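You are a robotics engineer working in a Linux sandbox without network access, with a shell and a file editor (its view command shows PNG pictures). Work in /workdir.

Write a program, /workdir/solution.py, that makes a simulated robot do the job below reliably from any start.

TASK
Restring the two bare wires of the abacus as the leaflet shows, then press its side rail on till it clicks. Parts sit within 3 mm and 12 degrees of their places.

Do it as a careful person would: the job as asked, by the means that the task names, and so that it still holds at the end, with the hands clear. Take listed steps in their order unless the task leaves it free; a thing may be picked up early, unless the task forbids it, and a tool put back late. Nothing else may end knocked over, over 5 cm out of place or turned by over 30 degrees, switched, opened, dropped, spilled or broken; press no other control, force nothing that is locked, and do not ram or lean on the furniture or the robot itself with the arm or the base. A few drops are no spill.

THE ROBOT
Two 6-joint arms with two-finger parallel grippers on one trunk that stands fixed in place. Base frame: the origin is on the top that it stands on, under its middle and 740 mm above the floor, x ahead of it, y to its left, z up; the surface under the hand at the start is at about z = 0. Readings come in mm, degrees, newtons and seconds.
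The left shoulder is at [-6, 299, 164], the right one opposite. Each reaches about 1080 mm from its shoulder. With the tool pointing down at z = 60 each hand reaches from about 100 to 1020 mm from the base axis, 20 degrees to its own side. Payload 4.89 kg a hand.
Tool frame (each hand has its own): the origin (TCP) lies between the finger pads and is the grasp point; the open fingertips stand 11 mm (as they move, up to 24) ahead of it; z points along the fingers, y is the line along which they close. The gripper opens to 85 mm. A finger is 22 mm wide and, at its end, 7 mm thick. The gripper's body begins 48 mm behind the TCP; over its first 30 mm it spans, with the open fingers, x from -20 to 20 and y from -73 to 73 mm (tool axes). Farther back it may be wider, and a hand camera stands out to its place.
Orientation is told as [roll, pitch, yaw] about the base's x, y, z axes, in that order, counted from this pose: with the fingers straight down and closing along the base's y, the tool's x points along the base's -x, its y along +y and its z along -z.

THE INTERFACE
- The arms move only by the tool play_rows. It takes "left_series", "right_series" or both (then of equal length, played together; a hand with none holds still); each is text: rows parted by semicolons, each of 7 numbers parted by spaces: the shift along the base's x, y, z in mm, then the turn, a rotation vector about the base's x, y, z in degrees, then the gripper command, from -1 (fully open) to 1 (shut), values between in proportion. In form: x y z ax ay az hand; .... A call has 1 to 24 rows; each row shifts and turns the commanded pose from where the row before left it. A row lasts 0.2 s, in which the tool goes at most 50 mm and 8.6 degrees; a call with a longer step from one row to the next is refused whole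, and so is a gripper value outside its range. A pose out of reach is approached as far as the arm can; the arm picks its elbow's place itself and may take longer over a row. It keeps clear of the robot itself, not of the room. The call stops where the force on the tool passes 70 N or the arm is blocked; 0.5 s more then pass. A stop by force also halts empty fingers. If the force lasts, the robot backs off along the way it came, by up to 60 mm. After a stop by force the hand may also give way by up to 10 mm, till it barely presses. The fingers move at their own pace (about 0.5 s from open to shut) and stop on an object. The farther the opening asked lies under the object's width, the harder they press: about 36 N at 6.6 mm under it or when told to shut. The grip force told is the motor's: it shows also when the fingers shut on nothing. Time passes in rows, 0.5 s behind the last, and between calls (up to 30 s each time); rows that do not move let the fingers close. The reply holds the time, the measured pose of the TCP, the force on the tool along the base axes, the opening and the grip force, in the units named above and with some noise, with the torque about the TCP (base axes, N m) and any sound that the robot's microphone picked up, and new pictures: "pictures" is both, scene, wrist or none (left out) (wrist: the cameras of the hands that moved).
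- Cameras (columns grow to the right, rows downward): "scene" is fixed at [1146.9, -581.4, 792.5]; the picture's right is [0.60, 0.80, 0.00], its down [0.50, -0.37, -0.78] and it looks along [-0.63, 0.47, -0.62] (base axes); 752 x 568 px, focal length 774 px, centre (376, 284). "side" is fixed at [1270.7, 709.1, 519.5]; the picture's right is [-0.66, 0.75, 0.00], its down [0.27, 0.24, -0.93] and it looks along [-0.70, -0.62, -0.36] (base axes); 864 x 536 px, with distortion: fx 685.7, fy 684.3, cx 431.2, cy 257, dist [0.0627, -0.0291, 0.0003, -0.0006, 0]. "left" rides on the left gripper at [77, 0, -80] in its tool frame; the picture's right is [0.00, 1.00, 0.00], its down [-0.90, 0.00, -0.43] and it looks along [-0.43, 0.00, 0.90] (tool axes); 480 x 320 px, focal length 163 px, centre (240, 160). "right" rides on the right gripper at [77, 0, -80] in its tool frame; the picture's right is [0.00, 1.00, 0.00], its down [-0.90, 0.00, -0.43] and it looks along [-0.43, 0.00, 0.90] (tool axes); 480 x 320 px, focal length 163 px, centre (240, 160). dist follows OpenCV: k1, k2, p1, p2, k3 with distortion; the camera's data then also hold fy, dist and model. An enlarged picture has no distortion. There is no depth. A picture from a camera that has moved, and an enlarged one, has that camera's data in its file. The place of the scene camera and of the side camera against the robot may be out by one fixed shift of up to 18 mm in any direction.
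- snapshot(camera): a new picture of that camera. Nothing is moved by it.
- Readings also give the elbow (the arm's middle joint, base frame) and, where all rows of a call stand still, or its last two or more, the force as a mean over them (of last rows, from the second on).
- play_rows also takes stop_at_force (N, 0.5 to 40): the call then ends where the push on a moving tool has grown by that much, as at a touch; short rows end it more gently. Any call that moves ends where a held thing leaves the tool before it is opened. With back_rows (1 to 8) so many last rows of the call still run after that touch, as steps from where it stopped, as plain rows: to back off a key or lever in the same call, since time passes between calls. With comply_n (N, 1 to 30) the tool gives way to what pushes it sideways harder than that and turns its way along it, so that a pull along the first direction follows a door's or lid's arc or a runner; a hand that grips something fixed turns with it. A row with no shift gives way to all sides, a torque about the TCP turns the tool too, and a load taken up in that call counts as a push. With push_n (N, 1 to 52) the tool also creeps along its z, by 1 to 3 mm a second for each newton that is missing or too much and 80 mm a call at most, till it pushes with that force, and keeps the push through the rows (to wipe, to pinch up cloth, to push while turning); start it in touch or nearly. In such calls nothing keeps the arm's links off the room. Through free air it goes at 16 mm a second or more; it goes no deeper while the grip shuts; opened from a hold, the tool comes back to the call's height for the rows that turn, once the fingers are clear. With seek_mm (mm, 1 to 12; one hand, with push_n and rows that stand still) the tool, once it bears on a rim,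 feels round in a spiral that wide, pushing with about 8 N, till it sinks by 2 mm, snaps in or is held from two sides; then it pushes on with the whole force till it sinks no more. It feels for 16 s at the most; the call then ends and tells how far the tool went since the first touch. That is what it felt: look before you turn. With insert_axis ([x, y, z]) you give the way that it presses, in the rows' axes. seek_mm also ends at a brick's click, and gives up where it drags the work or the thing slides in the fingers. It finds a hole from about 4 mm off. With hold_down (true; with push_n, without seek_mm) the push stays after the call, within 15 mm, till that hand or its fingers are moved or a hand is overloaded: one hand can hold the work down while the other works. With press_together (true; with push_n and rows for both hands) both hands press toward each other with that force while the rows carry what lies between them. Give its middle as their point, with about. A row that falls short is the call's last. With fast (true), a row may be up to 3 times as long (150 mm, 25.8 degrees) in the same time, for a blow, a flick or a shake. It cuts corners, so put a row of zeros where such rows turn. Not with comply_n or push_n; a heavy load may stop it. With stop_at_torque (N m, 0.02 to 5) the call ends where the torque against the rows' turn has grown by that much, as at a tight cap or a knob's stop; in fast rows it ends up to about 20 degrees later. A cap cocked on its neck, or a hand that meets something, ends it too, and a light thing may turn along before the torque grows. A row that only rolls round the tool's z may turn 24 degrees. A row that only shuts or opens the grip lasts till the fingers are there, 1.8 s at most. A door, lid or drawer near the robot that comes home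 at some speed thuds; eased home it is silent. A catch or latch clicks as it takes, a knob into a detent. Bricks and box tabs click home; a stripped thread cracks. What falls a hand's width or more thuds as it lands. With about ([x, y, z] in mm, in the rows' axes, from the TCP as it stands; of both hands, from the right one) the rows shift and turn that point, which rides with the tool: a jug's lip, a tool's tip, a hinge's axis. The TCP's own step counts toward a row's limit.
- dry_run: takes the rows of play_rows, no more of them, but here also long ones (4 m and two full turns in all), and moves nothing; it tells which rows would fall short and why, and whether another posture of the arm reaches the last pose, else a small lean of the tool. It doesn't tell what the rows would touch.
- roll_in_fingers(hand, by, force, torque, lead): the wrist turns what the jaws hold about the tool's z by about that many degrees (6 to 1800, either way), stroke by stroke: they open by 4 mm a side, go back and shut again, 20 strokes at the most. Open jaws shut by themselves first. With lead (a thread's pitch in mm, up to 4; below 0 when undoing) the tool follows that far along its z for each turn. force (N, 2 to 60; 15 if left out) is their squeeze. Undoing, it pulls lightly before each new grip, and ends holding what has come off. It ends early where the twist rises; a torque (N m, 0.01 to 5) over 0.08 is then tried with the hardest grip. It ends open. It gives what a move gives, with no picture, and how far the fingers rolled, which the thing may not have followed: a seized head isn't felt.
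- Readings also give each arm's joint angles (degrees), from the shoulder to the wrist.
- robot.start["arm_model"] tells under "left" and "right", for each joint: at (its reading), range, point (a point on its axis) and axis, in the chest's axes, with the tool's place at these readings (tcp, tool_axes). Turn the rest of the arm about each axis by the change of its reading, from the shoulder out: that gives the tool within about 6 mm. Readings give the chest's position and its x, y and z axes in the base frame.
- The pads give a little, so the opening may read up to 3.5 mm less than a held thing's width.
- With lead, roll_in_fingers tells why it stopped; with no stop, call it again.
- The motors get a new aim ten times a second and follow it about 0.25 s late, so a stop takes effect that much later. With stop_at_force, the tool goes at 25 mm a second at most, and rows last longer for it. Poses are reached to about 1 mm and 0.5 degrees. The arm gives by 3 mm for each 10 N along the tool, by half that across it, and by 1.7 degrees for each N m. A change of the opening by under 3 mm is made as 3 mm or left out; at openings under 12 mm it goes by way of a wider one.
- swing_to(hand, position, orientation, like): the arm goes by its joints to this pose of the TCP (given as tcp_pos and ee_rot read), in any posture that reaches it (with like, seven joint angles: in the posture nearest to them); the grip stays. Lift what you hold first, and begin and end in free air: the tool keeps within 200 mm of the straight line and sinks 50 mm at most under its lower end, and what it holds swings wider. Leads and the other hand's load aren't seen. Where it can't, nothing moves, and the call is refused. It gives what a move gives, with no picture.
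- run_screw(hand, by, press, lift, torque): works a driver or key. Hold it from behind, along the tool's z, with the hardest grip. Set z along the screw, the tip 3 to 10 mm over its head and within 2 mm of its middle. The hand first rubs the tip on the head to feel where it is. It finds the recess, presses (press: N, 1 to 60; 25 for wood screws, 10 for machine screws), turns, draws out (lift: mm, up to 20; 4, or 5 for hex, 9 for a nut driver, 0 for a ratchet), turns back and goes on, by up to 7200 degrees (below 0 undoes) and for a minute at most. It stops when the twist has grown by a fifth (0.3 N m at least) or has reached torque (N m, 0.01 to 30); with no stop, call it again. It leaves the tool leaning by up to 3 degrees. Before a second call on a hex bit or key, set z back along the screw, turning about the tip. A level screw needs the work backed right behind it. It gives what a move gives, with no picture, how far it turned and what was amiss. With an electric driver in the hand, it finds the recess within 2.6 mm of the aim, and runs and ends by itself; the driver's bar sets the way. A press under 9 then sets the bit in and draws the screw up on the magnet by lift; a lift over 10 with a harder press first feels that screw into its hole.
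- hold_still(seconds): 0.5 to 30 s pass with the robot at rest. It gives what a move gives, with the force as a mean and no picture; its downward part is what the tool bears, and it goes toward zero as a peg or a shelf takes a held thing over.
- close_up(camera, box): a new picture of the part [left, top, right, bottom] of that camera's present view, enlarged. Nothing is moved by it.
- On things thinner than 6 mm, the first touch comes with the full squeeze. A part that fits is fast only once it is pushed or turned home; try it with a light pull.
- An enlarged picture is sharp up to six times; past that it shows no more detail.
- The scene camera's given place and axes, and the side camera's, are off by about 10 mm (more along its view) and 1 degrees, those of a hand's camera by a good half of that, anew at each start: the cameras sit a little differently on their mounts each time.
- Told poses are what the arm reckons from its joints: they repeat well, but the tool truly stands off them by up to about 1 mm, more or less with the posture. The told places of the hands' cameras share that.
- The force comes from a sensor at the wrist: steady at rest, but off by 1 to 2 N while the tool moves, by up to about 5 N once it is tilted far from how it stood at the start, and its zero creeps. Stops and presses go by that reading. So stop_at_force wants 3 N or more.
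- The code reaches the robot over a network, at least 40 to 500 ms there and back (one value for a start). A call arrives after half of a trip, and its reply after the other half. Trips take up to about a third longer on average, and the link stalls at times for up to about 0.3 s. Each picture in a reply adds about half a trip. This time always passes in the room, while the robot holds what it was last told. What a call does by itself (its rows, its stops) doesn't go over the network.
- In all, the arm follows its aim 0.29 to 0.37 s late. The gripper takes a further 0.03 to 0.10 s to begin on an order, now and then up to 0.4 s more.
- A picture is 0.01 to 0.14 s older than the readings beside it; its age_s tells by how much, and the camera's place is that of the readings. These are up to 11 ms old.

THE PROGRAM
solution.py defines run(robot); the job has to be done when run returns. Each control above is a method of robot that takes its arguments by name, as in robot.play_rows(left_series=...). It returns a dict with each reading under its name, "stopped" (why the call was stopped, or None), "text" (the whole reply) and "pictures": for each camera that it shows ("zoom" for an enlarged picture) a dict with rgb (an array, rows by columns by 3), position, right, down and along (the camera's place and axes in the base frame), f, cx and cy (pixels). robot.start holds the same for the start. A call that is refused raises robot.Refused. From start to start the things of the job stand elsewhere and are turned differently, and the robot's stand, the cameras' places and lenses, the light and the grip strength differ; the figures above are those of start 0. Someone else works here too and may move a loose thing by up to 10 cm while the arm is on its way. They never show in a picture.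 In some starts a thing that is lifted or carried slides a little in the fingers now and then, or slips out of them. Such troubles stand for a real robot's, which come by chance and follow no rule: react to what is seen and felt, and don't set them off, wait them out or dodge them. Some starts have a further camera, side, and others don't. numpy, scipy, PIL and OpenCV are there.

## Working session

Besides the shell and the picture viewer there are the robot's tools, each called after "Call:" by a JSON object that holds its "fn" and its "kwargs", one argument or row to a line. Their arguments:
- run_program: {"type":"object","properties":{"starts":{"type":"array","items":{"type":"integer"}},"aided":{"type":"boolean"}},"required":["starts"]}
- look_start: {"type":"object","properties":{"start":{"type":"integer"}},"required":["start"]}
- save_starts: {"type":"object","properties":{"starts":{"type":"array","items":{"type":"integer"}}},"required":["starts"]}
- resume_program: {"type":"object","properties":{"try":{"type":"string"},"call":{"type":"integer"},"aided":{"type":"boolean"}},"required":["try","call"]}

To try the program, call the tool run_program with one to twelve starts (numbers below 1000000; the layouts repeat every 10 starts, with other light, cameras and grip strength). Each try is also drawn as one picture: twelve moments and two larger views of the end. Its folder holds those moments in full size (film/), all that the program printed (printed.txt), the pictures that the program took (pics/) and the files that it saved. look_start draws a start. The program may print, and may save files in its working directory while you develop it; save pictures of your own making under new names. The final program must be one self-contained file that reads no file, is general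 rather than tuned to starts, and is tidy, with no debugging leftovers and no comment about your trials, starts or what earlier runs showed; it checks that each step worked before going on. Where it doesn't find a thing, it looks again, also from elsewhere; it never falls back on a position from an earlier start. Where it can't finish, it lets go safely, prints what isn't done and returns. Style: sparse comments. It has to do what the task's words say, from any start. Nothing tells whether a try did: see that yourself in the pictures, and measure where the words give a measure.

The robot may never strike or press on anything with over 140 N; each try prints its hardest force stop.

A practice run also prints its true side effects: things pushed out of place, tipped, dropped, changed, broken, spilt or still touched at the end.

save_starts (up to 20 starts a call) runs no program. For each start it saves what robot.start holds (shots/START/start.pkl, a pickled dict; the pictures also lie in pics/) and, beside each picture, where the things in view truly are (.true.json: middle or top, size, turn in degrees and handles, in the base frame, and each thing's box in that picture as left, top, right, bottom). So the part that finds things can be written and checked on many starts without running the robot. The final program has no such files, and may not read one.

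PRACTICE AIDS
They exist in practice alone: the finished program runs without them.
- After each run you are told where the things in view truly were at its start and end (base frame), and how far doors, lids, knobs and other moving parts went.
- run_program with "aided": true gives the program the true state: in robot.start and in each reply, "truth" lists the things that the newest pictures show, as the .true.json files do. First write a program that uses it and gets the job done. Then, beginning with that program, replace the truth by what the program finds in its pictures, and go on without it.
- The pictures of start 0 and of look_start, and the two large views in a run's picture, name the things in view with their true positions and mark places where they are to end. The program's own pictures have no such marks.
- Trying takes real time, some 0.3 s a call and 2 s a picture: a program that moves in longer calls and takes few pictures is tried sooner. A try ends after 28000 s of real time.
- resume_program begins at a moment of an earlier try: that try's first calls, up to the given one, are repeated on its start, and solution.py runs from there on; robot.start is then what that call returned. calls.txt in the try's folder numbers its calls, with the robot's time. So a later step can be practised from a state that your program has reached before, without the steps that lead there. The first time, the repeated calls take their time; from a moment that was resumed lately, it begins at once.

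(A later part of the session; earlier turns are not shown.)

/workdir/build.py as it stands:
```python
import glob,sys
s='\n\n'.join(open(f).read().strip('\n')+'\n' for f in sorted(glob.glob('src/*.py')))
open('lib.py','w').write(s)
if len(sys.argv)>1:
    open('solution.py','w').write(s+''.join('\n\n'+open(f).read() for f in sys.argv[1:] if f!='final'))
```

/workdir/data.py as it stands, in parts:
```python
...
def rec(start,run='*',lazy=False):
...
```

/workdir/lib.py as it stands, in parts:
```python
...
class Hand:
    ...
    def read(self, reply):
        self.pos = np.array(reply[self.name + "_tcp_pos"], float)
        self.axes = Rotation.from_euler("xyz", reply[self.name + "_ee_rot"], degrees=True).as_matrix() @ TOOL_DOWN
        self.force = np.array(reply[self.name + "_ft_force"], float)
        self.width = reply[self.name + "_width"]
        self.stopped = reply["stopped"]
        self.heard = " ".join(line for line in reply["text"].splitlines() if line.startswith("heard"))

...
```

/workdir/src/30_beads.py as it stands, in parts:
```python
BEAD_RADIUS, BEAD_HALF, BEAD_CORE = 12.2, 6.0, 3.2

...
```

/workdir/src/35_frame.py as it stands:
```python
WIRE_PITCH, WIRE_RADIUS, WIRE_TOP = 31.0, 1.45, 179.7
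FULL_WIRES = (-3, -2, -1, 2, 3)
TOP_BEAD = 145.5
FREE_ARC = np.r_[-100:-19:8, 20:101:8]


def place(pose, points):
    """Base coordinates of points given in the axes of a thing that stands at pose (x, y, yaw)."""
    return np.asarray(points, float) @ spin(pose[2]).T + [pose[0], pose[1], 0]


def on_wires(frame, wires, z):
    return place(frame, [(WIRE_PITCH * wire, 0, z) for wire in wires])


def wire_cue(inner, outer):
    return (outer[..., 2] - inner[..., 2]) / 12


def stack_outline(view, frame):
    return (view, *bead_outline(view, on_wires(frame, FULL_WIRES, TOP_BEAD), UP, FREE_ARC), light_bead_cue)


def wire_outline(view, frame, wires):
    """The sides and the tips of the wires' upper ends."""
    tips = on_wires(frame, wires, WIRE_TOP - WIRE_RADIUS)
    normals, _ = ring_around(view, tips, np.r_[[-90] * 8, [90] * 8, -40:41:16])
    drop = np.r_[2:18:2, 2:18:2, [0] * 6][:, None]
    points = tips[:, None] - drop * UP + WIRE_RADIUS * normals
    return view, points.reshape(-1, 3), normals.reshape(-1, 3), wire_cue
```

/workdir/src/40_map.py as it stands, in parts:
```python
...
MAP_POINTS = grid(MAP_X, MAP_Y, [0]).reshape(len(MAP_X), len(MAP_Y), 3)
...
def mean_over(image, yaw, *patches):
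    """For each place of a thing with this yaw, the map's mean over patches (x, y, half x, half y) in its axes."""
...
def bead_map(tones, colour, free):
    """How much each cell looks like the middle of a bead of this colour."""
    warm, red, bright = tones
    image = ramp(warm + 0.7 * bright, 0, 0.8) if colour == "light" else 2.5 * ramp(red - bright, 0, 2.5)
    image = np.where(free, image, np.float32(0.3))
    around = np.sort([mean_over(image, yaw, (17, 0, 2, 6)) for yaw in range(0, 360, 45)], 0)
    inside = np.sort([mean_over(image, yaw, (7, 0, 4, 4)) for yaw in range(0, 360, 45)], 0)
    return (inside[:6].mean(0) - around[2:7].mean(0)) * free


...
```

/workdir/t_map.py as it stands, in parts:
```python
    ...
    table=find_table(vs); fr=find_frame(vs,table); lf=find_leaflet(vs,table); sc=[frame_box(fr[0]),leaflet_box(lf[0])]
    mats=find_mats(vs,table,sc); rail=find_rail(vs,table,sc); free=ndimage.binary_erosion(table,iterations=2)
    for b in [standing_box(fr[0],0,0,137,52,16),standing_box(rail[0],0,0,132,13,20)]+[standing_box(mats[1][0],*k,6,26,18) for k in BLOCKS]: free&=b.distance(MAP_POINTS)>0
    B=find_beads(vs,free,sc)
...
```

View /workdir/start0/pics/000_scene.png

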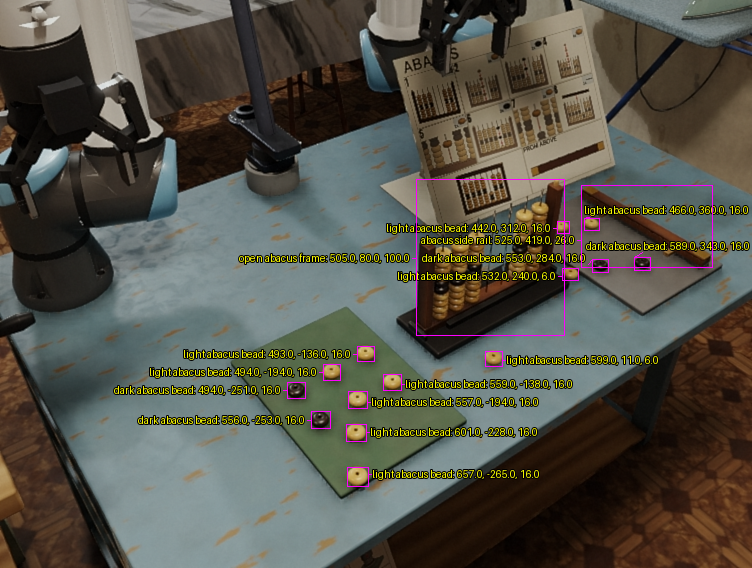

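```bash
cd /workdir && cat t_fine.py t_bead.py mont.py; python3 -c "
from data import *
L=rec(30,'009',True)
for t in L[0][2]['truth']: print(t)
print(L[3][2]['text'])
print(L[3][2].keys())
"; ls runs runs/009_start30 | head -50
```

```text
from data import *
from lib import *
import lib,time
M={}
for s in range(30,40):
    L=rec(s,'009'); fy=[t for t in L[0][2]['truth'] if 'frame' in t['name']][0]['centre'][1]
    for h in ('left','right'):
        m0,n=calibrate([View(p) for p in pics(L,'survey',h)])
        vs=[View(p) for p in pics(L,'wires',h)]
        def out(p,vs=vs):
            lib.TOP_BEAD=p[9]; lib.WIRE_PITCH=p[10]
            for v in vs: v.correct(p[:6])
            return [stack_outline(v,p[6:9]) for v in vs]
        p0=np.r_[m0,505,fy,90,145.5,31]; w=np.r_[[.3]*3,[1.5]*3,5,5,3,2,.5]
        t=time.time()
        q,sh=fit_outline(out,p0,w,(14,8,4,2,2)); t=time.time()-t
        out(q); D=[]
        for v in vs[:3]:
            for k in (0,1):
                d,shw=fit_outline(lambda d:[wire_outline(v,q[6:9]+[*d,0],[k])],[0,0],[2,2],(4,2,2)); D.append([*d,*shw])
        print(s,h[0],'%.1f'%t,m0-q[:6],q[6:]-p0[6:],sh.mean().round(2),np.mean(D,0),np.std(D,0))
        M[s,h]=(m0,q)
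pickle.dump(M,open('mounts2.pkl','wb'))
from data import *
from lib import *
import time
M=pickle.load(open('mounts.pkl','rb'))
ims=[]
rng=np.random.default_rng(0)
for s in range(20,30):
    L=[e for e in load(s) if tag(e)=='bead']
    for a,b in zip(L[::2],L[1::2]):
        t=a[0][1]; c=np.array(t['centre']); col=t['name'].split()[0]
        vs=[View(e[2],M[s,e[1]]) for e in (a,b)]
        t0=time.time(); c1,a1,s1=locate_bead(vs[:1],col,c+rng.normal(0,3,3)); p,ax,sh=locate_bead(vs,col,c+rng.normal(0,3,3))
        tilt=angle_between(ax,UP); tilt=min(tilt,180-tilt)
        if col=='dark' or t['tilt'] or sh<.85 or tilt>5:
            print(s,col,c,t['tilt'],p-c,'tilt %.0f %.0f share %.2f %.2f'%(angle_between(a1,UP),tilt,s1,sh),'%.1fs'%(time.time()-t0))
            for v in vs:
                u=v.project(p).astype(int); im=dots(cv2.resize(show(v),None,fx=1.5,fy=1.5),v.project(bead_outline(v,p,ax,np.arange(0,360,15))[0]),k=1.5)
                u=(u*1.5).astype(int); ims.append(im[max(0,u[1]-80):u[1]+80,max(0,u[0]-80):u[0]+80])
mont(ims[:60],10,(160,160))
import sys,cv2,numpy as np,glob
def mont(ims,cols,size=None,out='v/a.png',labels=None):
    if size is None: size=(ims[0].shape[1],ims[0].shape[0])
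    o=[]
    for k,i in enumerate(ims):
        s=min(size[0]/i.shape[1],size[1]/i.shape[0])
        j=cv2.resize(i,(int(i.shape[1]*s),int(i.shape[0]*s)),interpolation=cv2.INTER_AREA if s<1 else cv2.INTER_CUBIC)
        c=np.zeros((size[1],size[0],3),np.uint8); c[:j.shape[0],:j.shape[1]]=j if j.ndim==3 else j[...,None]
        if labels: cv2.putText(c,str(labels[k]),(4,14),0,0.45,(0,255,255),1)
        o.append(c)
    while len(o)%cols: o.append(np.zeros_like(o[0]))
    cv2.imwrite(out,np.vstack([np.hstack(o[i:i+cols]) for i in range(0,len(o),cols)]))
if __name__=='__main__':
    run=glob.glob(f'runs/{int(sys.argv[1]):03d}_*')[0]; cols=int(sys.argv[2]); w=int(sys.argv[3])
    fs=[]
    for a in sys.argv[4:]:
        lo,hi=(a.split('-')+[a])[:2]
        for n in range(int(lo),int(hi)+1): fs+=sorted(glob.glob(f'{run}/pics/{n:03d}_*.png'))
    mont([cv2.imread(f) for f in fs],cols,(w,w*2//3),labels=[f.split('/')[-1][:-4] for f in fs])
{'name': 'light abacus bead', 'centre': [493.0, -136.0, 16.0], 'size': [24.0, 24.0, 12.0], 'yaw': 90.0, 'tilt': 0, 'foot_top_z': [10.0, 22.0]}
{'name': 'light abacus bead', 'centre': [559.0, -138.0, 16.0], 'size': [24.0, 24.0, 12.0], 'yaw': 90.0, 'tilt': 0, 'foot_top_z': [10.0, 22.0]}
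{'name': 'light abacus bead', 'centre': [466.0, 360.0, 16.0], 'size': [24.0, 24.0, 12.0], 'yaw': 53.0, 'tilt': 0, 'foot_top_z': [10.0, 22.0]}
{'name': 'light abacus bead', 'centre': [657.0, -265.0, 16.0], 'size': [24.0, 24.0, 12.0], 'yaw': 150.0, 'tilt': 0, 'foot_top_z': [10.0, 22.0]}
{'name': 'dark abacus bead', 'centre': [494.0, -251.0, 16.0], 'size': [24.0, 24.0, 12.0], 'yaw': 90.0, 'tilt': 0, 'foot_top_z': [10.0, 22.0]}
{'name': 'dark abacus bead', 'centre': [553.0, 284.0, 16.0], 'size': [24.0, 24.0, 12.0], 'yaw': 90.0, 'tilt': 0, 'foot_top_z': [10.0, 22.0]}
{'name': 'light abacus bead', 'centre': [557.0, -194.0, 16.0], 'size': [24.0, 24.0, 12.0], 'yaw': 90.0, 'tilt': 0, 'foot_top_z': [10.0, 22.0]}
{'name': 'light abacus bead', 'centre': [599.0, 11.0, 6.0], 'size': [24.0, 24.0, 12.0], 'yaw': -5.0, 'tilt': 0, 'foot_top_z': [0.0, 12.0]}
{'name': 'light abacus bead', 'centre': [532.0, 240.0, 6.0], 'size': [24.0, 24.0, 12.0], 'yaw': 113.0, 'tilt': 0, 'foot_top_z': [0.0, 12.0]}
{'name': 'light abacus bead', 'centre': [494.0, -194.0, 16.0], 'size': [24.0, 24.0, 12.0], 'yaw': 90.0, 'tilt': 0, 'foot_top_z': [10.0, 22.0]}
{'name': 'light abacus bead', 'centre': [601.0, -228.0, 16.0], 'size': [24.0, 24.0, 12.0], 'yaw': -33.0, 'tilt': 0, 'foot_top_z': [10.0, 22.0]}
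{'name': 'dark abacus bead', 'centre': [589.0, 343.0, 16.0], 'size': [24.0, 24.0, 12.0], 'yaw': 90.0, 'tilt': 0, 'foot_top_z': [10.0, 22.0]}
{'name': 'dark abacus bead', 'centre': [556.0, -253.0, 16.0], 'size': [24.0, 24.0, 12.0], 'yaw': 90.0, 'tilt': 0, 'foot_top_z': [10.0, 22.0]}
{'name': 'light abacus bead', 'centre': [442.0, 312.0, 16.0], 'size': [24.0, 24.0, 12.0], 'yaw': -67.0, 'tilt': 0, 'foot_top_z': [10.0, 22.0]}
{'name': 'abacus side rail', 'centre': [525.0, 419.0, 26.0], 'size': [256.0, 22.0, 15.0], 'yaw': -180.0, 'tilt': 0, 'foot_top_z': [18.0, 33.0]}
{'name': 'open abacus frame', 'centre': [505.0, 80.0, 100.0], 'size': [256.0, 24.0, 167.0], 'yaw': 90.0, 'tilt': 0, 'foot_top_z': [16.0, 183.0]}
1.72 times; it has an f, cx and cy of its own
dict_keys(['stopped', 'text', '1.72 times; it has an f, cx and cy of its own', 'truth', 'pictures'])
runs:
002_start0
003_start0
004_start0
005_start0
006_start23
006_start24
006_start28
007_start20
007_start21
007_start22
007_start25
007_start26
007_start27
007_start29
008_start1
009_start30
009_start31
009_start32
009_start33
009_start34
009_start35
009_start36
009_start37
009_start38
009_start39

runs/009_start30:
calls.txt
film
film.png
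pics
printed.txt
rec.pkl
solution.py
```

```bash
cd /workdir && python3 - <<'E'
import re
s=open('src/30_beads.py').read()
s=s.replace("12.2, 6.0, 3.2","12.25, 6.05, 5.0")
open('src/30_beads.py','w').write(s)
s=open('src/35_frame.py').read()
s=s.replace("TOP_BEAD = 145.5","TOP_BEAD = 145.3")
open('src/35_frame.py','w').write(s)
s=open('src/40_map.py').read()
s=s.replace("""    inside = np.sort([mean_over(image, yaw, (7, 0, 4, 4)) for yaw in range(0, 360, 45)], 0)
""","""    patch = (7, 0, 4, 4) if colour == "light" else (9.5, 0, 2, 4)
    inside = np.sort([mean_over(image, yaw, patch) for yaw in range(0, 360, 45)], 0)
""")
open('src/40_map.py','w').write(s)
s=open('t_map.py').read()
s=s.replace("free=ndimage.binary_erosion(table,iterations=2)","free=ndimage.binary_erosion(table,iterations=4)&(MAP_POINTS[...,0]>220)")
s=s.replace("137,52,16","142,54,16")
open('t_map.py','w').write(s)
E
python3 build.py && python3 t_map.py
```

```text
30 19s fr [506.  80.  90.] 0.65 lf [340.  354.   -3.6] 0.86 mats [ 524. -194.    0.] 0.87 [524. 356.   0.] 0.83 rail [5. 3. 0.] 0.71
     light 10 [0.88 0.88 0.84] err 2.2 false [(0.36, 396, 422), (0.35, 458, 472), (0.33, 636, 514), (0.33, 280, 152)]
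     dark 4 [0.88 0.87 0.87] err 2.2 false [(0.34, 484, 232), (0.32, 596, 14), (0.24, 436, 442), (0.23, 472, 444)]
31 19s fr [506.  80.  90.] 0.61 lf [332.  396.    4.2] 0.89 mats [ 524. -196.    0.] 0.92 [524. 354.   0.] 0.87 rail [0.  1.  0.6] 0.85
     light 10 [0.89 0.88 0.83] err 2.0 false [(0.35, 276, 32), (0.34, 634, 514), (0.34, 306, 188), (0.33, 374, 522)]
     dark 3 [1.18 1.16 0.71] err 1.0 false [(0.56, 488, 234), (0.31, 652, -366), (0.29, 238, 242), (0.26, 580, 430)]
32 18s fr [ 508. -120.   90.] 0.63 lf [302.  120.  -10.2] 0.81 mats [ 524. -394.    0.] 0.89 [526. 154.   0.] 0.81 rail [5.  1.  0.6] 0.81
     light 10 [0.78 0.77 0.74] err 2.2 false [(0.39, 236, -724), (0.29, 378, -262), (0.26, 278, -168), (0.24, 398, 218)]
     dark 4 [1.19 1.09 1.03] err 1.0 false [(0.45, 308, 340), (0.36, 378, -726), (0.35, 236, -724), (0.33, 364, -726)]
33 16s fr [ 508. -120.   90.] 0.57 lf [282.  130.    0.6] 0.76 mats [ 524. -396.    0.] 0.85 [524. 154.   0.] 0.79 rail [-2.  -1.   0.2] 0.97
     light 10 [0.73 0.71 0.7 ] err 5.4 false [(0.3, 306, 194), (0.27, 378, -262), (0.23, 276, -168), (0.23, 636, 312)]
     dark 4 [0.88 0.73 0.68] err 5.0 false [(0.5, 232, 348), (0.39, 266, 352), (0.35, 304, 346), (0.32, 478, 32)]
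34 17s fr [ 508. -120.   90.] 0.51 lf [308.  126.   -3.6] 0.86 mats [ 524. -394.    0.] 0.87 [534. 176.  -4.] 0.73 rail [-2.   3.   0.6] 0.88
     light 10 [0.65 0.65 0.54] err 3.0 false [(0.3, 240, -726), (0.27, 378, -262), (0.24, 462, -726), (0.22, 374, 322)]
     dark 4 [0.94 0.88 0.83] err 5.0 false [(0.63, 234, -724), (0.57, 368, -728), (0.53, 286, 346), (0.5, 318, -726)]
35 17s fr [506.  80.  90.] 0.60 lf [344.  366.    3.6] 0.85 mats [ 524. -194.    0.] 0.90 [530. 356.   2.] 0.90 rail [-3.   1.   1.8] 0.84
     light 10 [0.87 0.84 0.76] err 1.0 false [(0.32, 374, 522), (0.31, 276, 32), (0.31, 324, 158), (0.28, 572, -70)]
     dark 4 [0.81 0.76 0.76] err 1.4 false [(0.38, 484, 232), (0.34, 454, 462), (0.32, 666, 0), (0.26, 394, 294)]
36 17s fr [ 508. -120.   90.] 0.53 lf [320.  142.   10.2] 0.74 mats [ 524. -396.    0.] 0.81 [526. 170.   1.] 0.78 rail [ 0.  -1.   2.8] 0.85
     light 10 [0.61 0.6  0.56] err 3.0 false [(0.34, 232, -70), (0.26, 378, -262), (0.24, 630, 294), (0.22, 268, -70)]
     dark 4 [1.04 0.95 0.9 ] err 2.2 false [(0.63, 232, 354), (0.49, 272, 358), (0.41, 238, -10), (0.39, 476, 32)]
37 18s fr [ 506. -120.   90.] 0.66 lf [332.  158.    5.4] 0.64 mats [ 524. -394.    0.] 0.90 [524. 156.   0.] 0.72 rail [ 1.   0.  -0.2] 0.80
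     light 10 [0.85 0.81 0.7 ] err 2.2 false [(0.43, 232, -50), (0.39, 252, -724), (0.32, 378, -262), (0.32, 458, 274)]
     dark 4 [1.18 0.93 0.78] err 2.2 false [(0.55, 240, 4), (0.5, 436, 232), (0.45, 272, 376), (0.43, 232, 374)]
38 19s fr [504.  130.   91.2] 0.69 lf [336. 484.   0.] 0.88 mats [ 524. -144.    0.] 0.92 [524. 406.   0.] 0.87 rail [ 1.  -1.  -0.6] 0.91
     light 10 [0.78 0.75 0.75] err 2.2 false [(0.32, 376, -10), (0.31, 276, 278), (0.29, 276, 82), (0.28, 572, -20)]
     dark 4 [0.94 0.86 0.86] err 1.0 false [(0.79, 232, 346), (0.45, 278, 296), (0.41, 480, 280), (0.34, 660, 4)]
39 19s fr [ 508. -120.   90.] 0.69 lf [282.  108.   -6.6] 0.72 mats [ 526. -396.    0.] 0.89 [528. 168.   2.] 0.78 rail [1.  0.  0.4] 0.82
     light 10 [0.79 0.74 0.72] err 5.1 false [(0.38, 308, 198), (0.34, 378, -262), (0.31, 278, -168), (0.3, 574, -270)]
     dark 4 [1.03 0.76 0.74] err 2.2 false [(0.45, 466, 264), (0.37, 482, 32), (0.34, 290, 330), (0.31, 314, 328)]
```

```bash
cd /workdir && ls runs/005_start0/pics runs/004_start0/pics | head -60; cat runs/005_start0/calls.txt | head -60 | cut -c1-200
```

```text
runs/004_start0/pics:
000_left.json
000_left.png
000_right.json
000_right.png
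000_scene.json
000_scene.png
000_side.json
000_side.png
005_right.json
005_right.png
006_zoom.json
006_zoom.png
007_zoom.json
007_zoom.png
008_zoom.json
008_zoom.png
010_right.json
010_right.png
011_zoom.json
011_zoom.png
012_zoom.json
012_zoom.png
013_zoom.json
013_zoom.png
016_right.json
016_right.png
017_zoom.json
017_zoom.png
018_zoom.json
018_zoom.png
019_zoom.json
019_zoom.png
021_right.json
021_right.png
022_zoom.json
022_zoom.png
023_zoom.json
023_zoom.png
024_zoom.json
024_zoom.png
026_right.json
026_right.png
027_zoom.json
027_zoom.png
028_zoom.json
028_zoom.png
029_zoom.json
029_zoom.png
032_right.json
032_right.png
033_zoom.json
033_zoom.png
034_zoom.json
034_zoom.png
035_zoom.json
035_zoom.png
037_right.json
037_right.png
038_zoom.json
1 2.7 s play_rows
2 4.6 s play_rows
3 4.7 s snapshot
4 4.8 s close_up
5 4.9 s close_up
6 6.2 s play_rows
7 6.3 s snapshot
8 7.4 s play_rows
9 9.1 s play_rows
10 9.2 s snapshot
11 11.1 s play_rows
12 11.1 s snapshot
13 11.2 s close_up
14 14.4 s play_rows
15 16.9 s play_rows
16 16.9 s close_up
17 17.0 s snapshot
18 17.1 s snapshot
19 19.7 s play_rows
20 21.9 s play_rows
21 23.0 s play_rows
22 23.1 s snapshot
23 23.2 s close_up
24 25.1 s play_rows
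25 25.2 s close_up
26 27.3 s play_rows
27 29.4 s play_rows
28 31.5 s play_rows
29 33.5 s play_rows
30 33.6 s close_up
31 35.8 s play_rows
32 37.2 s play_rows
33 37.3 s snapshot
34 37.4 s close_up
```

```bash
cd /workdir && python3 -c "
from data import *
L=rec(31,'009',True)
for t in L[0][2]['truth']: print(t['name'],t['centre'],t['yaw'],t['tilt'])
"
```

```text
light abacus bead [493.0, -136.0, 16.0] 90.0 0
light abacus bead [559.0, -138.0, 16.0] 90.0 0
light abacus bead [467.0, 336.0, 16.0] -73.0 0
light abacus bead [656.0, -369.0, 6.0] 69.0 0
dark abacus bead [494.0, -251.0, 16.0] 90.0 0
dark abacus bead [496.0, 242.0, 6.0] 170.0 0
light abacus bead [557.0, -194.0, 16.0] 90.0 0
light abacus bead [429.0, -182.0, 16.0] 16.0 0
light abacus bead [486.0, 285.0, 16.0] 90.0 0
light abacus bead [494.0, -194.0, 16.0] 90.0 0
light abacus bead [624.0, -195.0, 16.0] 90.0 0
dark abacus bead [624.0, 404.0, 16.0] -97.0 0
dark abacus bead [556.0, -253.0, 16.0] 90.0 0
light abacus bead [669.0, 209.0, 6.0] 3.0 0
abacus side rail [506.0, 493.0, 17.0] 126.0 8
open abacus frame [505.0, 80.0, 100.0] 90.0 0
```

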